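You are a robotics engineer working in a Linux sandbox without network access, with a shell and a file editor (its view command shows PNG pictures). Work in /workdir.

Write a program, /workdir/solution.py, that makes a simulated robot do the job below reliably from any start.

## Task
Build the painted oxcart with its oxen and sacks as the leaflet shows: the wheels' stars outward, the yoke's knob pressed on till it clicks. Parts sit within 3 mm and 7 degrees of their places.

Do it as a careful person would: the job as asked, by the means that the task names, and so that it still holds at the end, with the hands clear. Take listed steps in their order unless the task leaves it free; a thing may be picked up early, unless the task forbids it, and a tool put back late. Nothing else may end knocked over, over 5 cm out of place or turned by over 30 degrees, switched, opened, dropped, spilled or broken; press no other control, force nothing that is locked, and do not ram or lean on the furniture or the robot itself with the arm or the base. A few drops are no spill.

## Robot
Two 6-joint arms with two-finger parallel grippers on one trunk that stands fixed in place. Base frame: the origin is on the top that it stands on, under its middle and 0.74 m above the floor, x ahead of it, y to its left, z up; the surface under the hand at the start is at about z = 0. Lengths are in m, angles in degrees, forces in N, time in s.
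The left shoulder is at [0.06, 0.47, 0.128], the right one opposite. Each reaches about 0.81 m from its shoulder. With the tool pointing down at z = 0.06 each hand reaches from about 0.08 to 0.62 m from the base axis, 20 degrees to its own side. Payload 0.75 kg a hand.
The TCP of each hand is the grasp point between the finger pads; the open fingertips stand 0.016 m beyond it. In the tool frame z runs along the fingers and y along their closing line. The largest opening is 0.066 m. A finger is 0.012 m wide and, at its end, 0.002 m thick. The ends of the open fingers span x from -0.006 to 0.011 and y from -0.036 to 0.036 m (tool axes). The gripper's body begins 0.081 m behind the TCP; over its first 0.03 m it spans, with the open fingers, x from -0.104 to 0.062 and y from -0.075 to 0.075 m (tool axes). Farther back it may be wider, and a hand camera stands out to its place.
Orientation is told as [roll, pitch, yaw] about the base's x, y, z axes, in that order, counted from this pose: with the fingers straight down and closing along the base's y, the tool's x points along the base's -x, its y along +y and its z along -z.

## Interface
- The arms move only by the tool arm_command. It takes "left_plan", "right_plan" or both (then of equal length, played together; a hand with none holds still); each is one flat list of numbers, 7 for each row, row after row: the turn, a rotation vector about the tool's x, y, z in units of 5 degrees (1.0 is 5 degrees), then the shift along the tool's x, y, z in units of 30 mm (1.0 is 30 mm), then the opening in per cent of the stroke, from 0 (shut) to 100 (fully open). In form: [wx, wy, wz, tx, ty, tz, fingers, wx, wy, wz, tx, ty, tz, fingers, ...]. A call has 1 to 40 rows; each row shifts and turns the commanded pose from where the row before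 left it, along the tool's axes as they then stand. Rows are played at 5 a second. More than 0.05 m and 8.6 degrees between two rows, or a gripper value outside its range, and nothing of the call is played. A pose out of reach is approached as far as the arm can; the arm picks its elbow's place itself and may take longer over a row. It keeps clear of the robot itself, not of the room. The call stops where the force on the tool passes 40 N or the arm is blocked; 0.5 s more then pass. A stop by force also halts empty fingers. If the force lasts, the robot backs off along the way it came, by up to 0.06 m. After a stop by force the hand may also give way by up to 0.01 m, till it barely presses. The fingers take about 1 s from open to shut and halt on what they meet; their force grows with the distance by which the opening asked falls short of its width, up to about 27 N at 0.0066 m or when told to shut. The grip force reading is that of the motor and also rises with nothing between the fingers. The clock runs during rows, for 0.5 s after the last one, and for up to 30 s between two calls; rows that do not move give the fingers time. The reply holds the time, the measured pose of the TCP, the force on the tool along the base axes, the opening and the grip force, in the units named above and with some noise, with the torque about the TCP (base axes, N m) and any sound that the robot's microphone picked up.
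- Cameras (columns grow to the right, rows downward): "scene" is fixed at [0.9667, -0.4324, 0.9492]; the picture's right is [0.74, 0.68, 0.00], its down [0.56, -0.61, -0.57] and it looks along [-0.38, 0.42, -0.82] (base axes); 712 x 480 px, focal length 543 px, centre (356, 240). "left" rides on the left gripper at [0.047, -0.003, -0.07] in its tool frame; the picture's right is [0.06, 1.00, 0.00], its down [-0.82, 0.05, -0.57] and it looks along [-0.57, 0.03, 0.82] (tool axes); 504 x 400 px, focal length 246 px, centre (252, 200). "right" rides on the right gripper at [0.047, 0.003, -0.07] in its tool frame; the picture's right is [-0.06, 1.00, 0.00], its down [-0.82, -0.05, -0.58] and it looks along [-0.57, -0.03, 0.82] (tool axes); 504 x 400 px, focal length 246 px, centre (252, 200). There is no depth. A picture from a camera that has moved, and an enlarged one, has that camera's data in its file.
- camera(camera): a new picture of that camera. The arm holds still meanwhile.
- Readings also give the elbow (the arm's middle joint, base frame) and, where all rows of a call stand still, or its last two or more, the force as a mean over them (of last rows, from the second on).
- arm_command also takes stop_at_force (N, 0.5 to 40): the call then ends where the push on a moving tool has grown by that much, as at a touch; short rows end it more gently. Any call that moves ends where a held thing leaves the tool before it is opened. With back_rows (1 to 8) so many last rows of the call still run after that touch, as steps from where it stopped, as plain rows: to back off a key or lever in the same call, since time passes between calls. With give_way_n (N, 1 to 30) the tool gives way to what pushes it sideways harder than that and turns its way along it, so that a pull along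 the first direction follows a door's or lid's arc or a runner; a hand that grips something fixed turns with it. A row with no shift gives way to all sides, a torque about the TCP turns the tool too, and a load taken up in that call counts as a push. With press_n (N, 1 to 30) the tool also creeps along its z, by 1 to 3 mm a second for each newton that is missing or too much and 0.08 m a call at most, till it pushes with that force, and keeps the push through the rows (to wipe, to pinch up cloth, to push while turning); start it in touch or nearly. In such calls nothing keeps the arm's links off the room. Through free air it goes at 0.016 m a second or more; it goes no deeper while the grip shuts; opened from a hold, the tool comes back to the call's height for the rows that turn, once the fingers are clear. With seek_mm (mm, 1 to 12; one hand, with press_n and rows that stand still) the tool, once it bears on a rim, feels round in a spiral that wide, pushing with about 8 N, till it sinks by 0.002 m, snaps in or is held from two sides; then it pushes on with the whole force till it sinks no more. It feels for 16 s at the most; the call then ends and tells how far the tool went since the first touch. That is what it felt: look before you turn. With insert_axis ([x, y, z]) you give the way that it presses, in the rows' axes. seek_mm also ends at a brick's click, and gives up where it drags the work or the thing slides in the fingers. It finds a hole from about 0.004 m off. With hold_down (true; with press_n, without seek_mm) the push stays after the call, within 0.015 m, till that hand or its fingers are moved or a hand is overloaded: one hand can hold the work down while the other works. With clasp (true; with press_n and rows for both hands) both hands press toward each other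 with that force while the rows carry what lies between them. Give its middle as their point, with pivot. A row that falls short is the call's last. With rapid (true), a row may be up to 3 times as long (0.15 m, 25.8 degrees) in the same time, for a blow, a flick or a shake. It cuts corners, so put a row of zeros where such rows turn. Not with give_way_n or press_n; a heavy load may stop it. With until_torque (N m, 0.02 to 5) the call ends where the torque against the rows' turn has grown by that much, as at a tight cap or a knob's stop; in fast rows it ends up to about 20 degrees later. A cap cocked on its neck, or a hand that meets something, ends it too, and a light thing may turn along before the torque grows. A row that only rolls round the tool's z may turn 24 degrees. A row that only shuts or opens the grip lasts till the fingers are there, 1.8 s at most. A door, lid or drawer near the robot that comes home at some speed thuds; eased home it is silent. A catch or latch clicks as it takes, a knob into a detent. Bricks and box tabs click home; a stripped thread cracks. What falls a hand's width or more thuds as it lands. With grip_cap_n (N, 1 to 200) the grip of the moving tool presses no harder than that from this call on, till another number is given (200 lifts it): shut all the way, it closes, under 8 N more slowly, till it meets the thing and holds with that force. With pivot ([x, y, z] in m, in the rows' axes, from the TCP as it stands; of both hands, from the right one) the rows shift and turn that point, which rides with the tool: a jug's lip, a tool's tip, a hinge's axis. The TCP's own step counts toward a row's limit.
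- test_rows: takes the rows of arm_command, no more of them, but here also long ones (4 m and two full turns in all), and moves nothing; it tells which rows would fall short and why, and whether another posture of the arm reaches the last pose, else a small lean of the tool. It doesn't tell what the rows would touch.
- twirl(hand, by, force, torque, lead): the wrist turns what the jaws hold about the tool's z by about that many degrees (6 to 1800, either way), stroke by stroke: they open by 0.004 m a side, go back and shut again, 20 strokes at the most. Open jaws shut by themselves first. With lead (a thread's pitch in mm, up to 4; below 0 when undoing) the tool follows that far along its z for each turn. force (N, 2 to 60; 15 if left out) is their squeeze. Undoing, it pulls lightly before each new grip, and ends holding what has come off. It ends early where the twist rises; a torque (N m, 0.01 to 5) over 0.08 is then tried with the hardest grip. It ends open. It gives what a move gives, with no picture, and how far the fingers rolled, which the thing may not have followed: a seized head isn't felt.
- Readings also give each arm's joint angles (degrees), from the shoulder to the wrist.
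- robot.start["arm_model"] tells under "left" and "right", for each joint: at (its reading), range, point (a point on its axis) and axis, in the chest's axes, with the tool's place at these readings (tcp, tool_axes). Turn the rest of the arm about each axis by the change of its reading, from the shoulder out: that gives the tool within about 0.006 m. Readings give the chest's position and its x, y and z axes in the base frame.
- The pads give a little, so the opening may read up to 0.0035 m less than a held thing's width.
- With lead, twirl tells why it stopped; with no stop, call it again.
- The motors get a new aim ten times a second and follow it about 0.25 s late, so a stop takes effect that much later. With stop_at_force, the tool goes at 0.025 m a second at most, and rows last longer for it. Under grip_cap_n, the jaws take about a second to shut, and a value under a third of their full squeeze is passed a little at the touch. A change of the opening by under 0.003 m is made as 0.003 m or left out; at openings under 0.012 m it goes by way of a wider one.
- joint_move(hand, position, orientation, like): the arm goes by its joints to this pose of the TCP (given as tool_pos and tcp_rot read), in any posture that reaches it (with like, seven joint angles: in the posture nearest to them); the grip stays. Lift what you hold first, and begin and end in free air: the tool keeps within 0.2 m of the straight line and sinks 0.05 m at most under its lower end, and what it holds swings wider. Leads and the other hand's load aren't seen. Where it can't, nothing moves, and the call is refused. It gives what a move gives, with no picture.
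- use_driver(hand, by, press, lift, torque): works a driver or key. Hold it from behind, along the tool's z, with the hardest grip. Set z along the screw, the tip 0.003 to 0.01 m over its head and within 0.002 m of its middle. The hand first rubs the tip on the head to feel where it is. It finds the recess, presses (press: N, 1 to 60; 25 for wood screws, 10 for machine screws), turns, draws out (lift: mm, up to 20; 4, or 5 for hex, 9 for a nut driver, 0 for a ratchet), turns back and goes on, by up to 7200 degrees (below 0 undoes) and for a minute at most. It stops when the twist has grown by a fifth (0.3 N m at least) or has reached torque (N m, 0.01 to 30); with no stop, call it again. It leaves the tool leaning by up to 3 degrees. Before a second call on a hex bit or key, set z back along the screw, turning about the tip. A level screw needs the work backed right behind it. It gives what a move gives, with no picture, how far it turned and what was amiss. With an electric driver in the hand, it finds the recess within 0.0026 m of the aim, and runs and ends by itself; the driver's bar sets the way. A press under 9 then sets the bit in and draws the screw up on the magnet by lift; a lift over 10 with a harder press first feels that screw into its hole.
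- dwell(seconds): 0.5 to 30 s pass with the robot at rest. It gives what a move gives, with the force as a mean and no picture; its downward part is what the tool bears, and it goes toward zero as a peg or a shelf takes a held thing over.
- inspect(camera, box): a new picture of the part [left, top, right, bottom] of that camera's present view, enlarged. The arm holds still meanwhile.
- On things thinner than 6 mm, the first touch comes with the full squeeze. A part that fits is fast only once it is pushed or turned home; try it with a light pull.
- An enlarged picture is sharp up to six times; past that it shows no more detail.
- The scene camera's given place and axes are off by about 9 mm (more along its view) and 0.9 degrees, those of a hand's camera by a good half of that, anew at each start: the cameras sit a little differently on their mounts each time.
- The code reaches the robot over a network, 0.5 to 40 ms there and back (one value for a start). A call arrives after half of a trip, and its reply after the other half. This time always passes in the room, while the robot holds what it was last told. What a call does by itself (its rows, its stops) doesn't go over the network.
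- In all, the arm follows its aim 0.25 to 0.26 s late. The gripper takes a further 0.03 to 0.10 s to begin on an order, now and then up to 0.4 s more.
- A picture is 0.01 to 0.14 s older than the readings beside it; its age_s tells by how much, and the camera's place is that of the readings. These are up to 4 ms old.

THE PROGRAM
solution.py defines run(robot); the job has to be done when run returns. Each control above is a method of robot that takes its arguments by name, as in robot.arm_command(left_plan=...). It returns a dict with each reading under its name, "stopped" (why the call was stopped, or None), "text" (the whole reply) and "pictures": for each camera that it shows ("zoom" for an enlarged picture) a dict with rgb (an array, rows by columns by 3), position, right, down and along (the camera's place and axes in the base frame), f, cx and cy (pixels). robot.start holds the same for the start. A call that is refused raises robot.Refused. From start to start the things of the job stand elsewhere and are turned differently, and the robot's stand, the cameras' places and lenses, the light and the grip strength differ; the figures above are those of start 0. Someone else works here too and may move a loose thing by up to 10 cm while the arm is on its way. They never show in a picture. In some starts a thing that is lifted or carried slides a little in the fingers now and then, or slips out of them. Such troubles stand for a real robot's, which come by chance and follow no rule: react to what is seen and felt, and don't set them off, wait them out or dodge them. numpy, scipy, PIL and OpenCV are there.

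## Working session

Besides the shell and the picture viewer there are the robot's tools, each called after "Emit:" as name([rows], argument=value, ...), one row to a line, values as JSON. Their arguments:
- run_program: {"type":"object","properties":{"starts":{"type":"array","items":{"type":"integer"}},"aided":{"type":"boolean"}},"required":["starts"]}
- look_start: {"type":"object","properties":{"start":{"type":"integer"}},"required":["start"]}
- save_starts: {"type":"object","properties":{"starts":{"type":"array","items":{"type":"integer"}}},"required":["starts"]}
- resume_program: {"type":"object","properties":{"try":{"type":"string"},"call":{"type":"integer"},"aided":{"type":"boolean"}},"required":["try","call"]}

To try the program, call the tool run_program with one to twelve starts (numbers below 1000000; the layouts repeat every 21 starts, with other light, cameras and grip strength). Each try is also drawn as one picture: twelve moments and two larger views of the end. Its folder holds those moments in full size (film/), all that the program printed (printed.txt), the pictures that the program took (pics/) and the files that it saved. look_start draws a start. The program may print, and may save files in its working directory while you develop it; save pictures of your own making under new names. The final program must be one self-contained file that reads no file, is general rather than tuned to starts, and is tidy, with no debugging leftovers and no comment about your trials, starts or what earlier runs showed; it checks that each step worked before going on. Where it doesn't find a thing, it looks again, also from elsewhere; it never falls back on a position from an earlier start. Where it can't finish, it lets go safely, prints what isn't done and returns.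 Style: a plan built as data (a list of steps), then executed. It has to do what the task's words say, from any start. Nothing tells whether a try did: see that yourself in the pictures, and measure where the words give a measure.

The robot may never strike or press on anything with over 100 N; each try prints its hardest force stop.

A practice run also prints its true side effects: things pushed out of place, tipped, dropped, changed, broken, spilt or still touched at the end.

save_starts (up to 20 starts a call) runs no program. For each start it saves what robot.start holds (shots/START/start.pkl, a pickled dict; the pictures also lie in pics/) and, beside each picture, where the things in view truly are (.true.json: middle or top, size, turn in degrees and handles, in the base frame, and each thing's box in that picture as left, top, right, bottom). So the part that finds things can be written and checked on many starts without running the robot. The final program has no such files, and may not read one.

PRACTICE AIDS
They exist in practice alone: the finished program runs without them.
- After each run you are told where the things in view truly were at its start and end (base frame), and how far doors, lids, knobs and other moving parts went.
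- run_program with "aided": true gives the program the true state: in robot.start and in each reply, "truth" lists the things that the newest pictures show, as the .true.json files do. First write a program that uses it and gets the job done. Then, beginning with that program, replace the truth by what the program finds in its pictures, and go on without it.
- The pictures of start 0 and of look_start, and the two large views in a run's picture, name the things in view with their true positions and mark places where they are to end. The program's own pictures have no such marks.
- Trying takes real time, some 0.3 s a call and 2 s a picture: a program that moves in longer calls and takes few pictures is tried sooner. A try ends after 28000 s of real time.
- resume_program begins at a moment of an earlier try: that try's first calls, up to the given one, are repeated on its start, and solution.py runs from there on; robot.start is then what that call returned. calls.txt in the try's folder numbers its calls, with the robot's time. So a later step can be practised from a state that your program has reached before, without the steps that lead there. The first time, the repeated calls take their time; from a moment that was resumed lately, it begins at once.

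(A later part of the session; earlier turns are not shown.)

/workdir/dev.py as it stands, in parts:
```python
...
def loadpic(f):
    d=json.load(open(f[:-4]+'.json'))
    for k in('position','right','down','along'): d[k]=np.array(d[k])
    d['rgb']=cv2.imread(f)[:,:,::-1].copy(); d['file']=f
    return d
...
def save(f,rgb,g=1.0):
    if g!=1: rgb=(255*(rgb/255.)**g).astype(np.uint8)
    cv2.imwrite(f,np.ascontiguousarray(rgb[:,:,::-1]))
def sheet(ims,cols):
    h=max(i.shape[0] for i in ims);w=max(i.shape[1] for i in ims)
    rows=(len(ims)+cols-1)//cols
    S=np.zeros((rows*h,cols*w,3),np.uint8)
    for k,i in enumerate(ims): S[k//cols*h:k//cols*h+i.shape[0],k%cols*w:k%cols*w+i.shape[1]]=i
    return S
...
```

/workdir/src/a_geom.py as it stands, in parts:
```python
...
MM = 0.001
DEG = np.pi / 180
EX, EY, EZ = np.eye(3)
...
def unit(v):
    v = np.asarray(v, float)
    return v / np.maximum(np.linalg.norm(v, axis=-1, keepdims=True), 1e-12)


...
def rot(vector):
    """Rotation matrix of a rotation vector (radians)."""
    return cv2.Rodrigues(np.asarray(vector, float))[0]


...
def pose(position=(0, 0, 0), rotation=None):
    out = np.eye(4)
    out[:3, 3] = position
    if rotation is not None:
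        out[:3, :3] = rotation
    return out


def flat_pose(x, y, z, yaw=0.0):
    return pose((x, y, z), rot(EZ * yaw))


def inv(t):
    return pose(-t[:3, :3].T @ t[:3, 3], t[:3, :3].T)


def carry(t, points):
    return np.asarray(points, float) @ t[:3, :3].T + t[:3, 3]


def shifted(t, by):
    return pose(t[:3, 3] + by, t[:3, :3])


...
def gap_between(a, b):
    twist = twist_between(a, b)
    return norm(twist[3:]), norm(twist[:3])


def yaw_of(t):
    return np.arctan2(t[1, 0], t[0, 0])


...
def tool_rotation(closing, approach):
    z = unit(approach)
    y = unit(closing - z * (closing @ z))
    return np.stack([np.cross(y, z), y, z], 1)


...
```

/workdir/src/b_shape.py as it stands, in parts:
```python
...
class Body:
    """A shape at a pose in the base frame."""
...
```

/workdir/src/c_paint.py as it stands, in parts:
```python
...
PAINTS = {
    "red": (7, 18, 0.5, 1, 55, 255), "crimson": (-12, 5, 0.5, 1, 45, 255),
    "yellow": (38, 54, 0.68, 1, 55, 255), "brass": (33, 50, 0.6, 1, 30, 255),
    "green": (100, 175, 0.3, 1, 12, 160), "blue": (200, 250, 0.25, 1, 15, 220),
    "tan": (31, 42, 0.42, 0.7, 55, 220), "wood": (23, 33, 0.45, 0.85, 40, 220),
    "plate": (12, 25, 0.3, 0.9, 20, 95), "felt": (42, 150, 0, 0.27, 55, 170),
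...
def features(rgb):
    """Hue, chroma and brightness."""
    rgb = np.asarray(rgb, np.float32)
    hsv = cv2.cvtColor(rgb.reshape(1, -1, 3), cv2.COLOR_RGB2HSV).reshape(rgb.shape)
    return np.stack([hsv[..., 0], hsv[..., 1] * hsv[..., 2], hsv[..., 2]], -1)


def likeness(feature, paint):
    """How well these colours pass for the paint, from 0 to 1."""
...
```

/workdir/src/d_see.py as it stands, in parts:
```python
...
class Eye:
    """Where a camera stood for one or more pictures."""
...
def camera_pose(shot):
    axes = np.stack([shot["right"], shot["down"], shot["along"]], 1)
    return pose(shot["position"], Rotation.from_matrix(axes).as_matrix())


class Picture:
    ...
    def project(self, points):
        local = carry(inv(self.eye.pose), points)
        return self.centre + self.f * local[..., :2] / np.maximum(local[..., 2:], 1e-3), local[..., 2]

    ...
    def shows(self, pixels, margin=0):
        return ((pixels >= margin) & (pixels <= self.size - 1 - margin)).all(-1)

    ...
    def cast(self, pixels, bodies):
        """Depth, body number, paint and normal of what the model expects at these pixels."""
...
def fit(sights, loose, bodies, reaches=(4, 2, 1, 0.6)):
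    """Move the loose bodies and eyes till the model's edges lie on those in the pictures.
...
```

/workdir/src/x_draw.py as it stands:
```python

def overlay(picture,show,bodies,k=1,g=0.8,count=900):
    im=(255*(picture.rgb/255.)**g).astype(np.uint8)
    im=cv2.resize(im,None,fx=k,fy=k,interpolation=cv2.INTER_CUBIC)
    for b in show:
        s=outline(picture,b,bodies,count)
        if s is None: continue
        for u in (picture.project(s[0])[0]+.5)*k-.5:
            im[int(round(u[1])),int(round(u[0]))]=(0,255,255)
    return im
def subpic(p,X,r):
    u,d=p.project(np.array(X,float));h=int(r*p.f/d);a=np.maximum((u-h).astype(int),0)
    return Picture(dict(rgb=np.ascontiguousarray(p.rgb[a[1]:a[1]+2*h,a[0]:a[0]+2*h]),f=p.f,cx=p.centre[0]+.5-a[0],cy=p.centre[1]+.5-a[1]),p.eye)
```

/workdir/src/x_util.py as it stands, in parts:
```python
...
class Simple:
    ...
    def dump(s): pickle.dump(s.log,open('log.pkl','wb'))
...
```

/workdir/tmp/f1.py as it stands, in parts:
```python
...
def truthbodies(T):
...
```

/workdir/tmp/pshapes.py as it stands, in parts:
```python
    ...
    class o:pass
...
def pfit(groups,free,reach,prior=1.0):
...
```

View /workdir/tmp/m1.png

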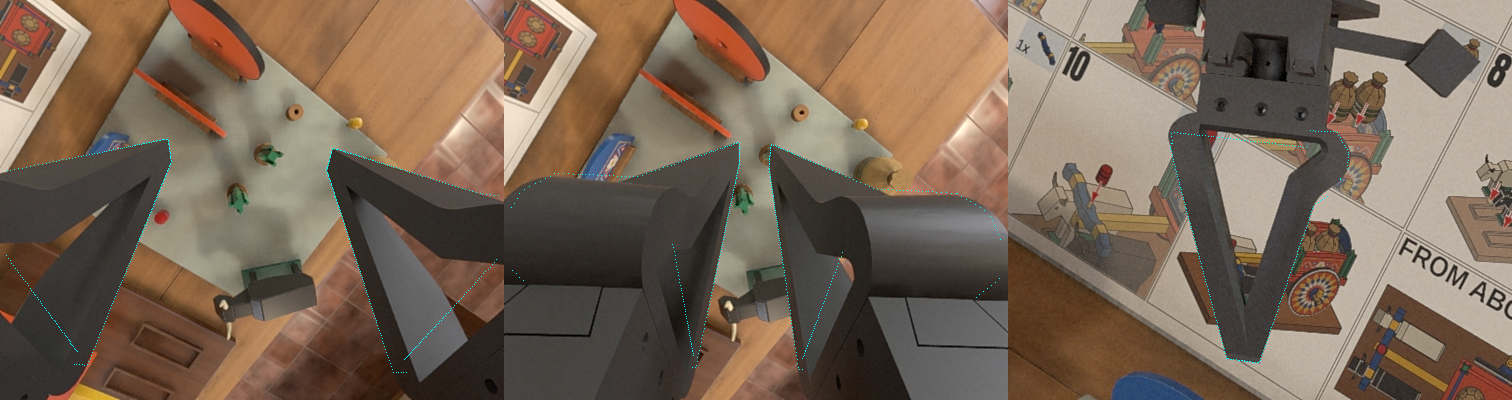

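```bash
cd /workdir
cat > src/e_find.py <<'E'


# ---------------------------------------------------------------- finding things

def shrunk(picture, scale):
    size = np.maximum((picture.size * min(scale, 1)).round().astype(int), 8)
    scale = size / picture.size
    cx, cy = (picture.centre + 0.5) * scale
    rgb = cv2.resize(picture.rgb, tuple(size.tolist()), interpolation=cv2.INTER_AREA)
    return Picture({"rgb": rgb, "f": picture.f * scale.mean(), "cx": cx, "cy": cy}, picture.eye)


def drawn(picture, bodies, low, high):
    """The paints and depths that the bodies would show in this part of the picture."""
    grid = np.stack(np.meshgrid(np.arange(low[0], high[0]), np.arange(low[1], high[1])), -1)
    depth, _, paint, _ = picture.cast(grid.reshape(-1, 2), bodies)
    return paint.reshape(grid.shape[:2]), depth.reshape(grid.shape[:2])


class Evidence:
    """For each pixel of a shrunk picture, how much it speaks for each paint of a body."""

    def __init__(self, picture, body, others, pixels=24):
        depth = picture.project(body.middle)[1]
        self.body, self.picture = body, shrunk(picture, pixels * depth / (picture.f * body.shape.radius))
        known, known_depth = drawn(self.picture, others, (0, 0), self.picture.size)
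        self.hidden = known_depth < depth - body.shape.radius / 2
        feature, self.maps = features(self.picture.rgb), {}
        for paint in set(body.shape.paints) & set(PAINTS) - {"hole"}:
            like = likeness(feature, paint)
            taken = ndimage.binary_dilation(known == paint)
            weight = np.log((like + 0.1) / (max(like.mean(), 0.2) + 0.1))
            weight = np.where(taken, np.minimum(weight, 0), weight) * ~self.hidden
            self.maps[paint] = weight.astype(np.float32)

    def best_shift(self, place, span):
        """Slide the body's image by up to span pixels: summed evidence, its mean and the shift."""
        trial = Body("", self.body.kind, place)
        corners = self.picture.project(carry(place, trial.shape.points))[0]
        corners = np.clip(corners, -span - 2, self.picture.size + span + 2)
        low, high = np.floor(corners.min(0)).astype(int), np.ceil(corners.max(0)).astype(int) + 1
        paints = drawn(self.picture, [trial], low, high)[0]
        window = np.float32([[1, 0, span - low[0]], [0, 1, span - low[1]]])
        size = tuple((high - low + 2 * span).tolist())
        total = sum(cv2.matchTemplate(cv2.warpAffine(weight, window, size), np.float32(paints == paint), cv2.TM_CCORR)
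                    for paint, weight in self.maps.items())
        _, score, _, at = cv2.minMaxLoc(total)
        free = cv2.warpAffine(np.float32(~self.hidden), window, size)[at[1]:, at[0]:][:len(paints), :paints.shape[1]]
        return score, score / (5 + (np.isin(paints, list(self.maps)) * free).sum()), np.array(at) - span

    def slide(self, place, span):
        """The pose slid level to where its image fits best, and the evidence for it."""
        score, _, shift = self.best_shift(place, span)
        middle, origin = carry(place, self.body.shape.middle), self.picture.eye.pose[:3, 3]
        ray = self.picture.rays(self.picture.project(middle)[0] + shift)
        return score, shifted(place, origin + ray * (middle[2] - origin[2]) / ray[2] - middle)


def floor_height(points, floors):
    """Height of the table, tray, plate or deck under each point."""
    height = np.zeros(np.shape(points)[:-1])
    for body in floors:
        local = carry(inv(body.pose), points)[..., :2]
        for low, high in zip(body.shape.lows, body.shape.highs):
            if (high - low)[:2].min() > 0.08:
                over = ((local > low[:2]) & (local < high[:2])).all(-1) & (points[..., 2] > high[2])
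                height = np.maximum(height, over * high[2])
    return height


def rest_rotations(kind, step):
    """Each way that a kind of thing may lie, at each heading that looks different."""
    for number, down in enumerate(KINDS[kind].rests):
        lying = Rotation.align_vectors([-EZ], [unit(down)])[0].as_matrix()
        fold = KINDS[kind].fold if abs(down[2]) == 1 else 1
        for yaw in np.arange(0, 360 / fold, step) if fold else [0]:
            yield number, rot(EZ * yaw * DEG) @ lying


def resting_on_ray(shape, rotation, origin, ray, floors):
    """The pose of a thing that lies on some floor with its middle on this ray."""
    half = (rotation @ shape.middle)[2] - (shape.points @ rotation[2]).min()
    for level in (DECK_TOP, PLATE_TOP, FELT_TOP, 0):
        middle = origin + ray * (level * MM + half - origin[2]) / ray[2]
        if floor_height(middle, floors) > (level - 1) * MM:
            break
    return pose(middle - rotation @ shape.middle, rotation)


def likely_spots(picture, body, others, count):
    """Points over the table where patches of the body's telling paint are left unexplained."""
    paint, origin = KINDS[body.kind].paint, picture.eye.pose[:3, 3]
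    known = drawn(picture, others, (0, 0), picture.size)[0]
    rays = picture.rays(np.stack(np.meshgrid(*map(np.arange, picture.size)), -1))
    height = min(body.shape.middle[2], 0.04) + FELT_TOP * MM
    depth = (height - origin[2]) / np.minimum(rays[..., 2], -0.05)
    spots = origin + rays * depth[..., None]
    inside = ((spots[..., :2] > TABLE[0]) & (spots[..., :2] < TABLE[1])).all(-1)
    if not inside.any():
        return
    taken = ndimage.binary_dilation(np.isin(known, [paint, "star", "page", "finger", "robot"]))
    like = np.float32(likeness(features(picture.rgb), paint) * (inside & ~taken))
    size = min(body.shape.radius, 0.12) * picture.f / np.median(depth[inside])
    like = cv2.GaussianBlur(like, None, max(size / 4, 1.0))
    for _ in range(count):
        _, peak, _, at = cv2.minMaxLoc(like)
        if peak < 0.04:
            return
        yield spots[at[1], at[0]]
        cv2.circle(like, at, int(size) + 3, 0, -1)


def identify(picture, body, spot, others, floors):
    """Try each way that the body may lie near a spot; returns how well the best fits, and its pose."""
    origin = picture.eye.pose[:3, 3]
    trials = [(rest, resting_on_ray(body.shape, rotation, origin, spot - origin, floors))
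              for rest, rotation in rest_rotations(body.kind, 12)]
    trial = Body(body.name, body.kind, trials[0][1])
    evidence = Evidence(picture, trial, others)
    ranked = sorted(((*evidence.slide(place, 26), rest) for rest, place in trials), key=lambda t: -t[0])
    chosen, results = [], [(0.0, 0.0, None)]
    for score, place, rest in ranked:
        rivals = [other for other, other_rest in chosen if other_rest == rest]
        if score > 0.6 * ranked[0][0] > 0 and len(rivals) < 4 and all(
                mismatch(body.kind, place, other)[1] > 40 * DEG for other in rivals):
            chosen.append((place, rest))
    reach = np.clip(body.shape.radius / MM / 8, 2, 16)
    for place, _ in chosen[:8]:
        place = evidence.slide(place, 4)[1]
        trial.pose = resting_on_ray(body.shape, place[:3, :3], origin, carry(place, body.shape.middle) - origin, floors)
        lean = 6 if floors else 1
        for scale in (1, 0.7, 0.4):
            agree = fit([(picture, trial)], {trial: (trial.pose, [lean, lean, 15, 20, 20, 4])}, others,
                        (reach * scale, reach * scale * 0.6))[0][picture, trial][0]
        score, mean, _ = evidence.best_shift(trial.pose, 0)
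        results.append((score * agree, agree * min(mean, 0.8) / 0.8, trial.pose))
    return max(results, key=lambda t: t[0])[1:]
E
cat > tmp/d1.py <<'E'
exec(open('/workdir/tmp/f1.py').read());exec(open('src/e_find.py').read())
from types import SimpleNamespace as N
DECK_TOP,PLATE_TOP,FELT_TOP=91.5,15.4,10;TABLE=np.array([[0.15,-.62],[.78,.66]])
UP=[(0,0,-1)];OXR=UP+[(0,1,-.1),(0,-1,-.1)]
KINDS=dict(bed=N(paint='red',rests=UP,fold=1),tray=N(paint='felt',rests=UP,fold=1),trayL=N(paint='felt',rests=UP,fold=1),leaflet=N(paint='white',rests=UP,fold=1),
 ox=N(paint='white',rests=OXR,fold=1),oxB=N(paint='black',rests=OXR,fold=1),sack=N(paint='tan',rests=UP+[(1,0,0)],fold=0),pin=N(paint='yellow',rests=UP+[(1,0,-.12)],fold=0),
 knob=N(paint='crimson',rests=UP+[(1,0,0),(0,0,1)],fold=0),yoke=N(paint='blue',rests=UP+[(0,1,0),(0,0,1)],fold=2))
def mismatch(kind,a,b):
    f=KINDS[kind].fold
    return 0,(min(gap_between(a@flat_pose(0,0,0,2*np.pi*k/f),b)[1] for k in range(f)) if f else np.arccos(np.clip(a[:3,2]@b[:3,2],-1,1)))
def mosaic(run):
    full=loadpic(sorted(glob.glob(f'{run}/pics/*_scene.png'))[1]);S=cv2.resize(full['rgb'],None,fx=6,fy=6,interpolation=cv2.INTER_CUBIC)
    for f in sorted(glob.glob(f'{run}/pics/*_zoom.png'))[:45]:
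        z=loadpic(f)
        if abs(z['f']/full['f']-6)>.01:continue
        x,y=int(round(full['cx']*6-z['cx'])),int(round(full['cy']*6-z['cy']));o=S[y:y+480,x:x+712];t=z['rgb'][:o.shape[0],:o.shape[1]];o[:]=np.clip(t*(o.mean()/t.mean()),0,255)
    return full,S
def zoom(P,S,X,r):
    u,d=P.project(X);h=max(40,min(239,r*P.f/d));w=h*712/480;u=np.clip(u+.5,[w,h],[712-w,480-h]);k=240/h
    M=np.array([[k/6,0,-(u[0]-w)*k+k/12-.5],[0,k/6,-(u[1]-h)*k+k/12-.5]]);B=S if k>4 else cv2.blur(S,(int(3/k)*2+1,)*2)
    return Picture(dict(rgb=cv2.warpAffine(B,M,(712,480)),f=P.f*k,cx=(356-u[0]+w)*k,cy=(240-u[1]+h)*k),P.eye)
def racked(t,s):
    return [Body('side','side',t.pose@pose((0,0,.01))),Body('gate','gate',t.pose@flat_pose(-.04,.1*s,.01,np.pi/2)),Body('wheel','wheel',t.pose@pose((0,-.07*s,.061),tool_rotation(EZ,-s*EY)))]+[Body('stake','stake',t.pose@pose((.105,y*s,.024))) for y in(-.01,.05)]
def survey(run):
    full,S=mosaic(run);nom=camera_pose(full);E=Eye(nom);P=Picture(full,E);B=[];floors=[];log=''
    def find(kind,spots=None):
        nonlocal log
        b=Body(kind,kind);t=time.time();res=[]
        for X in spots if spots is not None else likely_spots(P,b,B,5):
            res.append(identify(zoom(P,S,X,b.shape.radius*1.6),b,X,B,floors))
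            if res[-1][0]>.55:break
        q,b.pose=max(res,key=lambda r:r[0]) if res else (0,None)
        log+=f' {kind}{np.array([r[0] for r in res])}'
        if b.pose is not None:B.append(b);log+=f'{np.arccos(b.pose[2,2])/DEG:.0f}/{carry(b.pose,b.shape.points)[:,2].min()/MM:.0f}'
        return b
    bed=find('bed',[np.array([.49,.03,.05])]);bed.pose=flat_pose(*bed.pose[:2,3],0,yaw_of(bed.pose));CAM=(nom,[.7,.7,.7,10,10,10]);FL=[.01,.01,10,30,30,.01]
    fit([(P,bed)],{bed:(bed.pose,FL),E:CAM},B,(15,10,6,4))
    for k,s in(('tray',1),('trayL',-1)):
        t=find(k,[bed.pose[:3,3]+[0,-.3*s,.01]]);t.pose=flat_pose(*t.pose[:2,3],0,yaw_of(t.pose))
    fit([(P,b) for b in B],{E:CAM,**{b:(b.pose,FL) for b in B}},B,(15,10,6,4));floors+=B
    B+=racked(B[1],1)+racked(B[2],-1)
    def allfit(R):
        SS=[(zoom(P,S,b.middle,b.shape.radius*(.7 if b in floors else 1.1)),b) for b in B]+[(zoom(P,S,carry(bed.pose,[x,0,.06]),.07),bed) for x in(-.075,.09)]
        lo={E:CAM,**{b:(b.pose,FL if b in floors or b.kind=='leaflet' else [1,1,3,3,3,.2] if b.kind in('side','gate','wheel','stake') else [3,3,5,5,5,3]) for b in B}};a,_=fit(SS,lo,B,R);return SS,lo,a
    SS,lo,a=allfit((5,3,2,1));log+=f' racked{np.array([v[0] for v in a.values()])}'
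    find('leaflet',[bed.pose[:3,3]+[-.33,0,.135]])
    for k in('ox','oxB','yoke','sack','sack','pin','pin','knob'):find(k)
    print(run,log);SS,lo,a=allfit((1,))
    return SS,lo,B,overlay(zoom(P,S,bed.middle,.36),B,B)
if __name__=='__main__':
    R=[survey('runs/'+r) for r in sys.argv[1:]];save('tmp/m1.png',sheet([r[3] for r in R],2))
    for n,r in zip(sys.argv[1:],R):pickle.dump(r,open(f'tmp/sv_{n}.pkl','wb'))
E
export OMP_NUM_THREADS=1; time python3 tmp/d1.py 009_start21 004_start3 004_start18 006_start12
```

```text
runs/009_start21  bed[0.64]2/-21 tray[0.48]0/4 trayL[0.55]0/7 racked[0.73 0.57 0.44 0.95 0.94 0.79 0.92 0.77 0.84 0.89 0.9  0.87 0.85 0.54 0.81] leaflet[1.]4/-11 ox[0.1  0.09 0.66]3/10 oxB[0.67]0/-2 yoke[0.8]1/11 sack[0.35 0.22 0.33 0.03 0.01]80/5 sack[0.22 0.03 0.01 0.02 0.02]12/8 pin[1.]2/12 pin[0.99]3/11 knob[0.84]5/15
runs/004_start3  bed[0.63]1/-10 tray[0.35]0/8 trayL[0.53]0/5 racked[0.65 0.58 0.43 0.91 0.93 0.67 0.95 0.93 0.78 0.77 0.84 0.88 0.38 0.6  0.78] leaflet[1.]4/-10 ox[0.06 0.31 0.65]2/2 oxB[0.14 0.08 0.29 0.12 0.09]93/-11 yoke[0.91]1/9 sack[0.12 0.21 0.04 0.03 0.12]85/14 sack[0.12 0.04 0.03 0.12 0.  ]96/8 pin[1.]2/13 pin[0.   0.   0.   0.03 0.  ]83/10 knob[0.82]5/15
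runs/004_start18  bed[0.42]1/-1 tray[0.45]1/-5 trayL[0.24]0/4 racked[0.54 0.5  0.51 0.95 0.92 0.68 0.37 0.67 0.76 0.84 0.69 0.9  0.8  0.6  0.54] leaflet[0.85]4/-9 ox[0.21 0.09 0.58]5/11 oxB[0.23 0.48 0.19 0.18 0.  ]9/3 yoke[0.87]1/11 sack[0.02 0.02 0.02 0.02 0.01]87/2 sack[0.02 0.02 0.02 0.01 0.19]4/8 pin[0.95]4/7 pin[0.8]0/10 knob[0.25 0.28 0.26 0.71]177/14
runs/006_start12  bed[0.7]1/-9 tray[0.64]1/4 trayL[0.35]1/5 racked[0.79 0.42 0.49 0.96 0.9  0.91 0.89 0.88 0.58 0.7  0.66 0.25 0.36 0.74 0.71] leaflet[1.]4/-9 ox[0.12 0.7 ]5/3 oxB[0.15 0.17 0.46 0.3  0.06]5/4 yoke[0.91]1/12 sack[0.33 0.2  0.05 0.03 0.13]91/1 sack[0.2  0.05 0.03 0.13 0.05]7/8 pin[0.85]92/7 pin[0.6]84/10 knob[0.73]92/0
real	0m38.567s
user	0m37.848s
sys	0m0.820s
```

View /workdir/tmp/m1.png

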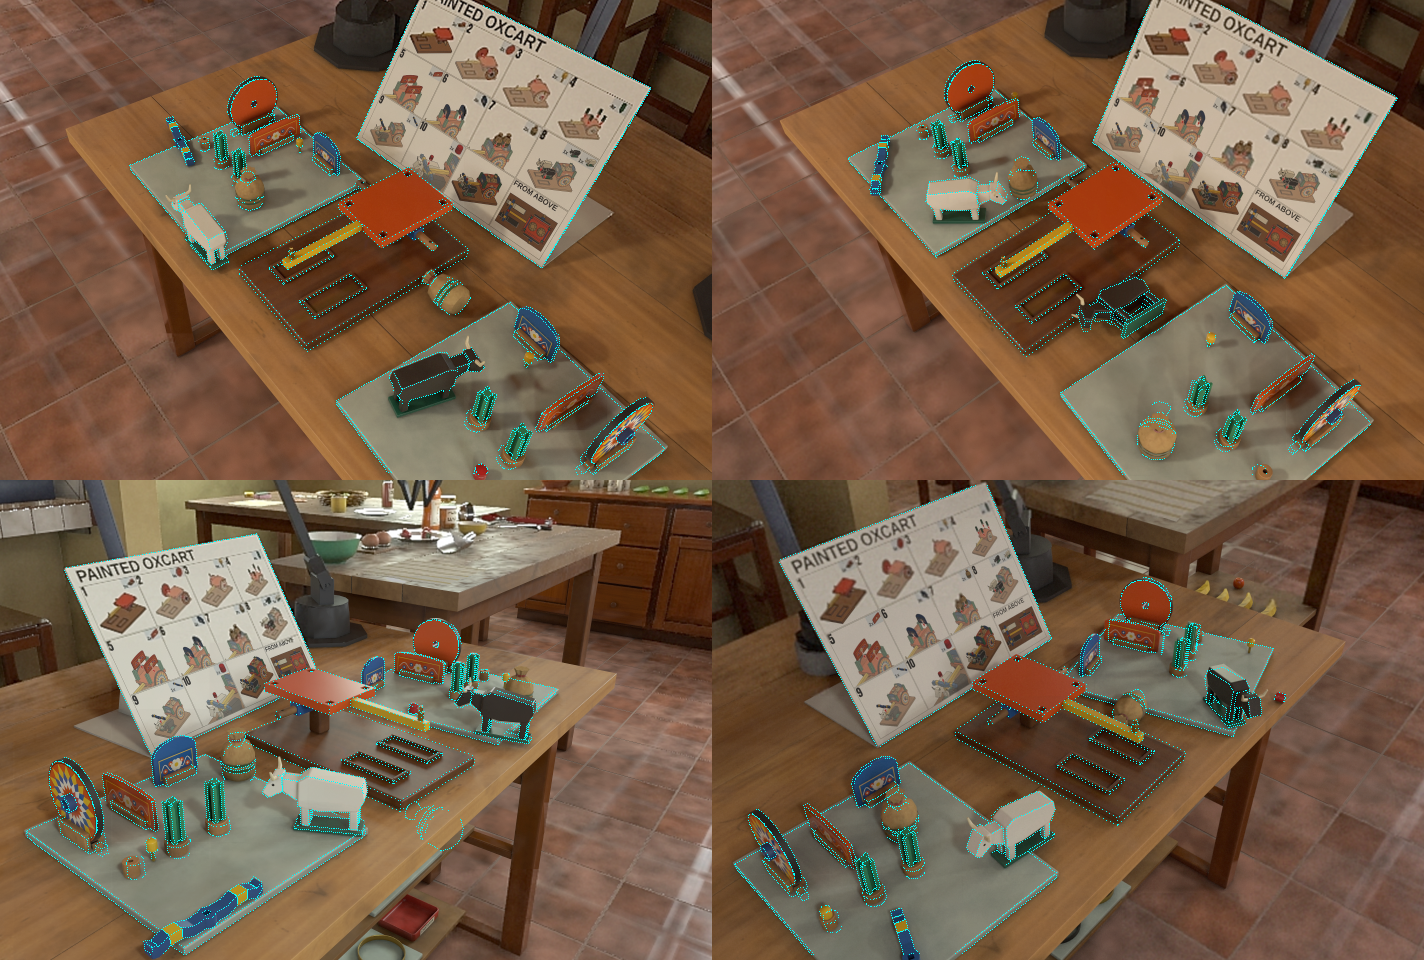

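```bash
cd /workdir && export OMP_NUM_THREADS=1; python3 tmp/d1.py 004_start0 006_start9 006_start14 006_start17 | cut -c1-420; cat > tmp/g3.py <<'E'
exec(open('/workdir/tmp/d1.py').read().split("if __name__")[0])
G=[];OUT=pickle.load(open('tmp/cal.pkl','rb'))
for f in sorted(glob.glob('tmp/sv_*.pkl')):
    SS,lo,B,_=pickle.load(open(f,'rb'));s=int(f.split('start')[1][:-4]);E=SS[0][0].eye;full,S=mosaic('runs/'+f[7:-4]);P=Picture(full,E)
    T=truthbodies(json.load(open(f'shots/{s%21}/pics/000_scene.true.json'))['things']);W=B[0].pose@inv(T[0].pose)
    a,_=fit(SS,lo,B,(1,));bad=[b for (p,b),v in a.items() if b.kind=='sack' or (v[0]<.3 and b.kind in('pin','oxB','knob'))]
    B=[b for b in B if b not in bad];SS=[x for x in SS if x[1] not in bad];lo={k:v for k,v in lo.items() if k not in bad}
    for t in T:
        if t.kind=='sack':t.pose=W@t.pose;B.append(t);SS.append((zoom(P,S,t.middle,.05),t));lo[t]=(t.pose,[.01,.01,.01,2,2,.01])
    for b in B:
        if b.kind in('ox','oxB','yoke','pin','knob') and abs(b.pose[2,2])>.98 and not(s==12 and b.kind=='pin'):
            o=E.pose[:3,3];m=b.middle;m=o+(m-o)*(.01+b.shape.middle[2]-o[2])/(m[2]-o[2]);R=rot(EZ*yaw_of(b.pose));b.pose=pose(m-R@b.shape.middle,R);lo[b]=(b.pose,[.01,.01,5,3,3,.01])
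            if b.kind=='ox':t=[t for t in T if t.kind=='ox'][0];lo[b]=(W@t.pose@pose((-.002,0,0)),[.01,.01,5,.5,.5,.01])
        if b.kind[:4]=='tray':SS+=[(zoom(P,S,carry(b.pose,[x,y*(1 if b.kind=='tray' else -1),.02]),.07),b) for x,y in((0,-.05),(.1,0),(-.03,.12),(.19,.12),(.19,-.05))]
    for p,b in SS:p.rgb=np.ascontiguousarray(p.rgb)
    if s in OUT:
        W=B[0].pose@inv(OUT[s]['B'][0][2])
        for h in [h for h in OUT[s]['H'] if h[1]>.5][::3]:
            e=Eye(W@h[4]);p=Picture(dict(h[6][1],rgb=h[6][1]['rgb'][:270]),e);lo[e]=(e.pose,[.5,.5,.5,2,2,2])
            SS+=[(p,b) for b in B if p.project(b.middle)[1]>.03 and p.shows(p.project(b.middle)[0],-p.f*b.shape.radius/p.project(b.middle)[1]/2) and b.kind!='leaflet']
    G.append((SS,lo,B))
fixed={'bed':['ax'],'leaflet':['e'],'ox':[]}
free=[(k,a) for k in PAR if k!='finger' for a in PAR[k] if a not in fixed.get(k,[])]
for r in (5,4,3,2,2,1.5,1,1,.7):
    fr=free if r<2.5 else [x for x in free if x[0] in('tray','sack','leaflet','ox')]
    sd,ag=pfit(G,fr,r,2.);print(round(ag,3),end=' ')
for kk in PAR:print(kk,' '.join(f'{a}={PAR[k][a]:.2f}'+('?' if s>.3 else '') for (k,a),s in zip(free,sd) if k==kk))
json.dump(PAR,open('tmp/par.json','w'));pickle.dump(G,open('tmp/G.pkl','wb'))
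E
time python3 tmp/g3.py
```

```text
runs/004_start0  bed[0.71]1/-2 tray[0.6]1/17 trayL[0.49]1/5 racked[0.71 0.32 0.57 0.98 0.87 0.92 0.88 0.82 0.92 0.82 0.63 0.5  0.8  0.69 0.79] leaflet[0.99]4/-8 ox[0.11 0.2  0.64]4/7 oxB[0.13 0.61]2/3 yoke[0.93]1/12 sack[0.16 0.25 0.03 0.05 0.02]84/3 sack[0.16 0.03 0.05 0.02 0.1 ]3/9 pin[0.83]1/12 pin[0.91]2/10 knob[0.79]3/11
runs/006_start9  bed[0.68]1/-7 tray[0.4]0/7 trayL[0.6]0/4 racked[0.72 0.49 0.32 0.94 0.93 0.67 0.53 0.94 0.87 0.94 0.85 0.89 0.41 0.67 0.8 ] leaflet[1.]4/-8 ox[0.05 0.06 0.07 0.12 0.05]7/7 oxB[0.11 0.13 0.46 0.15 0.04]2/5 yoke[0.61]1/9 sack[0.22 0.33 0.15 0.2  0.02]14/6 sack[0.22 0.15 0.2  0.02 0.07]94/9 pin[1.]1/15 pin[0.32 0.   0.63]1/10 knob[0.75]8/12
runs/006_start14  bed[0.87]1/-6 tray[0.49]1/14 trayL[0.56]1/10 racked[0.7  0.56 0.44 0.92 0.84 0.79 0.91 0.91 0.83 0.88 0.86 0.86 0.94 0.7  0.61] leaflet[1.]4/-13 ox[0.04 0.04 0.14 0.75]1/2 oxB[0.61]1/-0 yoke[0.89]1/10 sack[0.21 0.21 0.23 0.06 0.02]101/-5 sack[0.21 0.21 0.06 0.02 0.04]3/9 pin[1.]2/11 pin[0.95]7/10 knob[0.86]83/5
runs/006_start17  bed[0.79]1/-5 tray[0.54]1/6 trayL[0.66]0/11 racked[0.74 0.56 0.4  0.93 0.93 0.73 0.92 0.96 0.84 0.86 0.89 0.91 0.91 0.58 0.78] leaflet[1.]4/-9 ox[0.06 0.09 0.17 0.06 0.07]84/-9 oxB[0.16 0.69]2/-1 yoke[0.91]1/10 sack[0.25 0.26 0.01 0.03 0.03]12/7 sack[0.25 0.01 0.03 0.03 0.01]3/9 pin[1.]2/14 pin[0.83]4/-1 knob[0.77]87/1
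0.497 0.616 0.685 0.704 0.741 0.767 0.783 0.781 0.78 bed plx=153.16 ply=88.10 plz=14.62 dx=68.58 dy=50.76 dz=91.35 dzb=77.05 hx=58.05 hy=40.13 hh=5.25 px=126.80 py=5.59 pzt=89.49 pzb=77.25 pinx=115.05 sq=3.07 sqz=100.87? pr=2.39 pz=110.58? bx=8.97 by=54.56 bz=59.37? az=68.33 ar=6.07 ay=89.44 ahy=80.38? ahr=2.19 fx0=24.62 fx1=116.12 fy0=21.49 fy1=58.73 fz=19.24 fw=1.96
wheel r=51.28 t=3.91 hr=10.84 hz=12.79 br=6.35 dr=50.07
stake w=7.99 g=2.85 c=4.05 h=50.94 ct=52.96 tw=4.50? g2=4.93 h2=45.72?
side l=53.18 t=2.31 h0=40.15 h1=43.09 h2=46.15 h3=47.05
gate l=35.24 t=2.25 h0=42.36 h1=50.99 h2=57.86 h3=60.26
pin r=6.06 z0=15.20 z1=26.10 r2=2.66? sr=1.89
knob r=7.62 h=15.60? g=10.07 r2=7.33 h2=15.30
tray x0=-68.95 x1=239.45 y0=-104.65 y1=174.33 sx=34.79 sy=9.77 sz=22.08 gx=9.87 gy=24.77 wx=29.27 wy=10.50 wz=31.11 cr=13.39 cz=25.46 hr=8.91 hz=27.98 hx=105.07 hy=-69.96 k0=39.56 k1=39.63 kz=18.82 ky=4.68
sack r0=18.31 r1=23.07 r2=22.82? r3=24.31 r4=20.61 r5=11.46? r6=12.80 b0=23.82? b1=25.79? b2=26.96? b3=34.80? br=24.05? br2=25.49?
ox bw=13.42 a0=18.77? a1=65.35? b0=6.62? b1=73.41 c0=-56.69? c1=64.67 d0=-60.16? d1=48.37? e0=-52.55? e1=33.12? f1=28.54? g1=33.66? nw=8.22 n0=39.10? n1=66.28? n2=49.53? n3=65.49? n4=34.00? hw=9.73 h0=63.45? h1=46.09? h2=56.62? h3=40.12? h4=50.69? h5=68.67 p0=-57.96? p1=25.08? pw=14.43 pz=5.67 l0=10.67? l1=-47.37? lx=4.80 ly0=4.58 ly1=12.27
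yoke w=6.53 r=9.45 t=12.10? hh=3.19 x1=20.38? x2=32.86 x3=47.21 x4=60.10? x5=67.00 b1=0.26? t1=12.20? b2=4.94? t2=17.13 b4=0.20? t4=12.07? b5=2.03? t5=14.15?
finger 
leaflet w=210.55 d=130.13? h=269.15?
real	3m43.166s
user	3m38.935s
sys	0m1.571s
```

```bash
cd /workdir && export OMP_NUM_THREADS=1; cat > tmp/g4.py <<'E'
exec(open('/workdir/tmp/d1.py').read().split("if __name__")[0])
G=pickle.load(open('tmp/G.pkl','rb'));ims=[]
for gi,ks in((1,('sack','ox','stake','pin','knob')),(5,('sack','ox','stake','pin','knob'))):
    SS,lo,B=G[gi]
    for b in B:b.shape=SHAPES[b.kind]
    for k in ks:
        c=[x for x in SS if x[1].kind==k] or [x for x in SS if x[1].kind=='oxB']
        p,b=c[0];q=subpic(p,b.middle,b.shape.radius*(1.0 if k!='ox' else .85));ims.append(overlay(q,[b],B,400/q.size[0],count=500)[:400,50*(k!='ox'):400-50*(k!='ox')])
        ims[-1]=np.pad(ims[-1],((0,400-len(ims[-1])),(0,0),(0,0)))
save('tmp/m1.png',np.vstack([np.hstack(ims[:5]),np.hstack(ims[5:])]))
E
python3 tmp/g4.py
```

```text
(no output)
```

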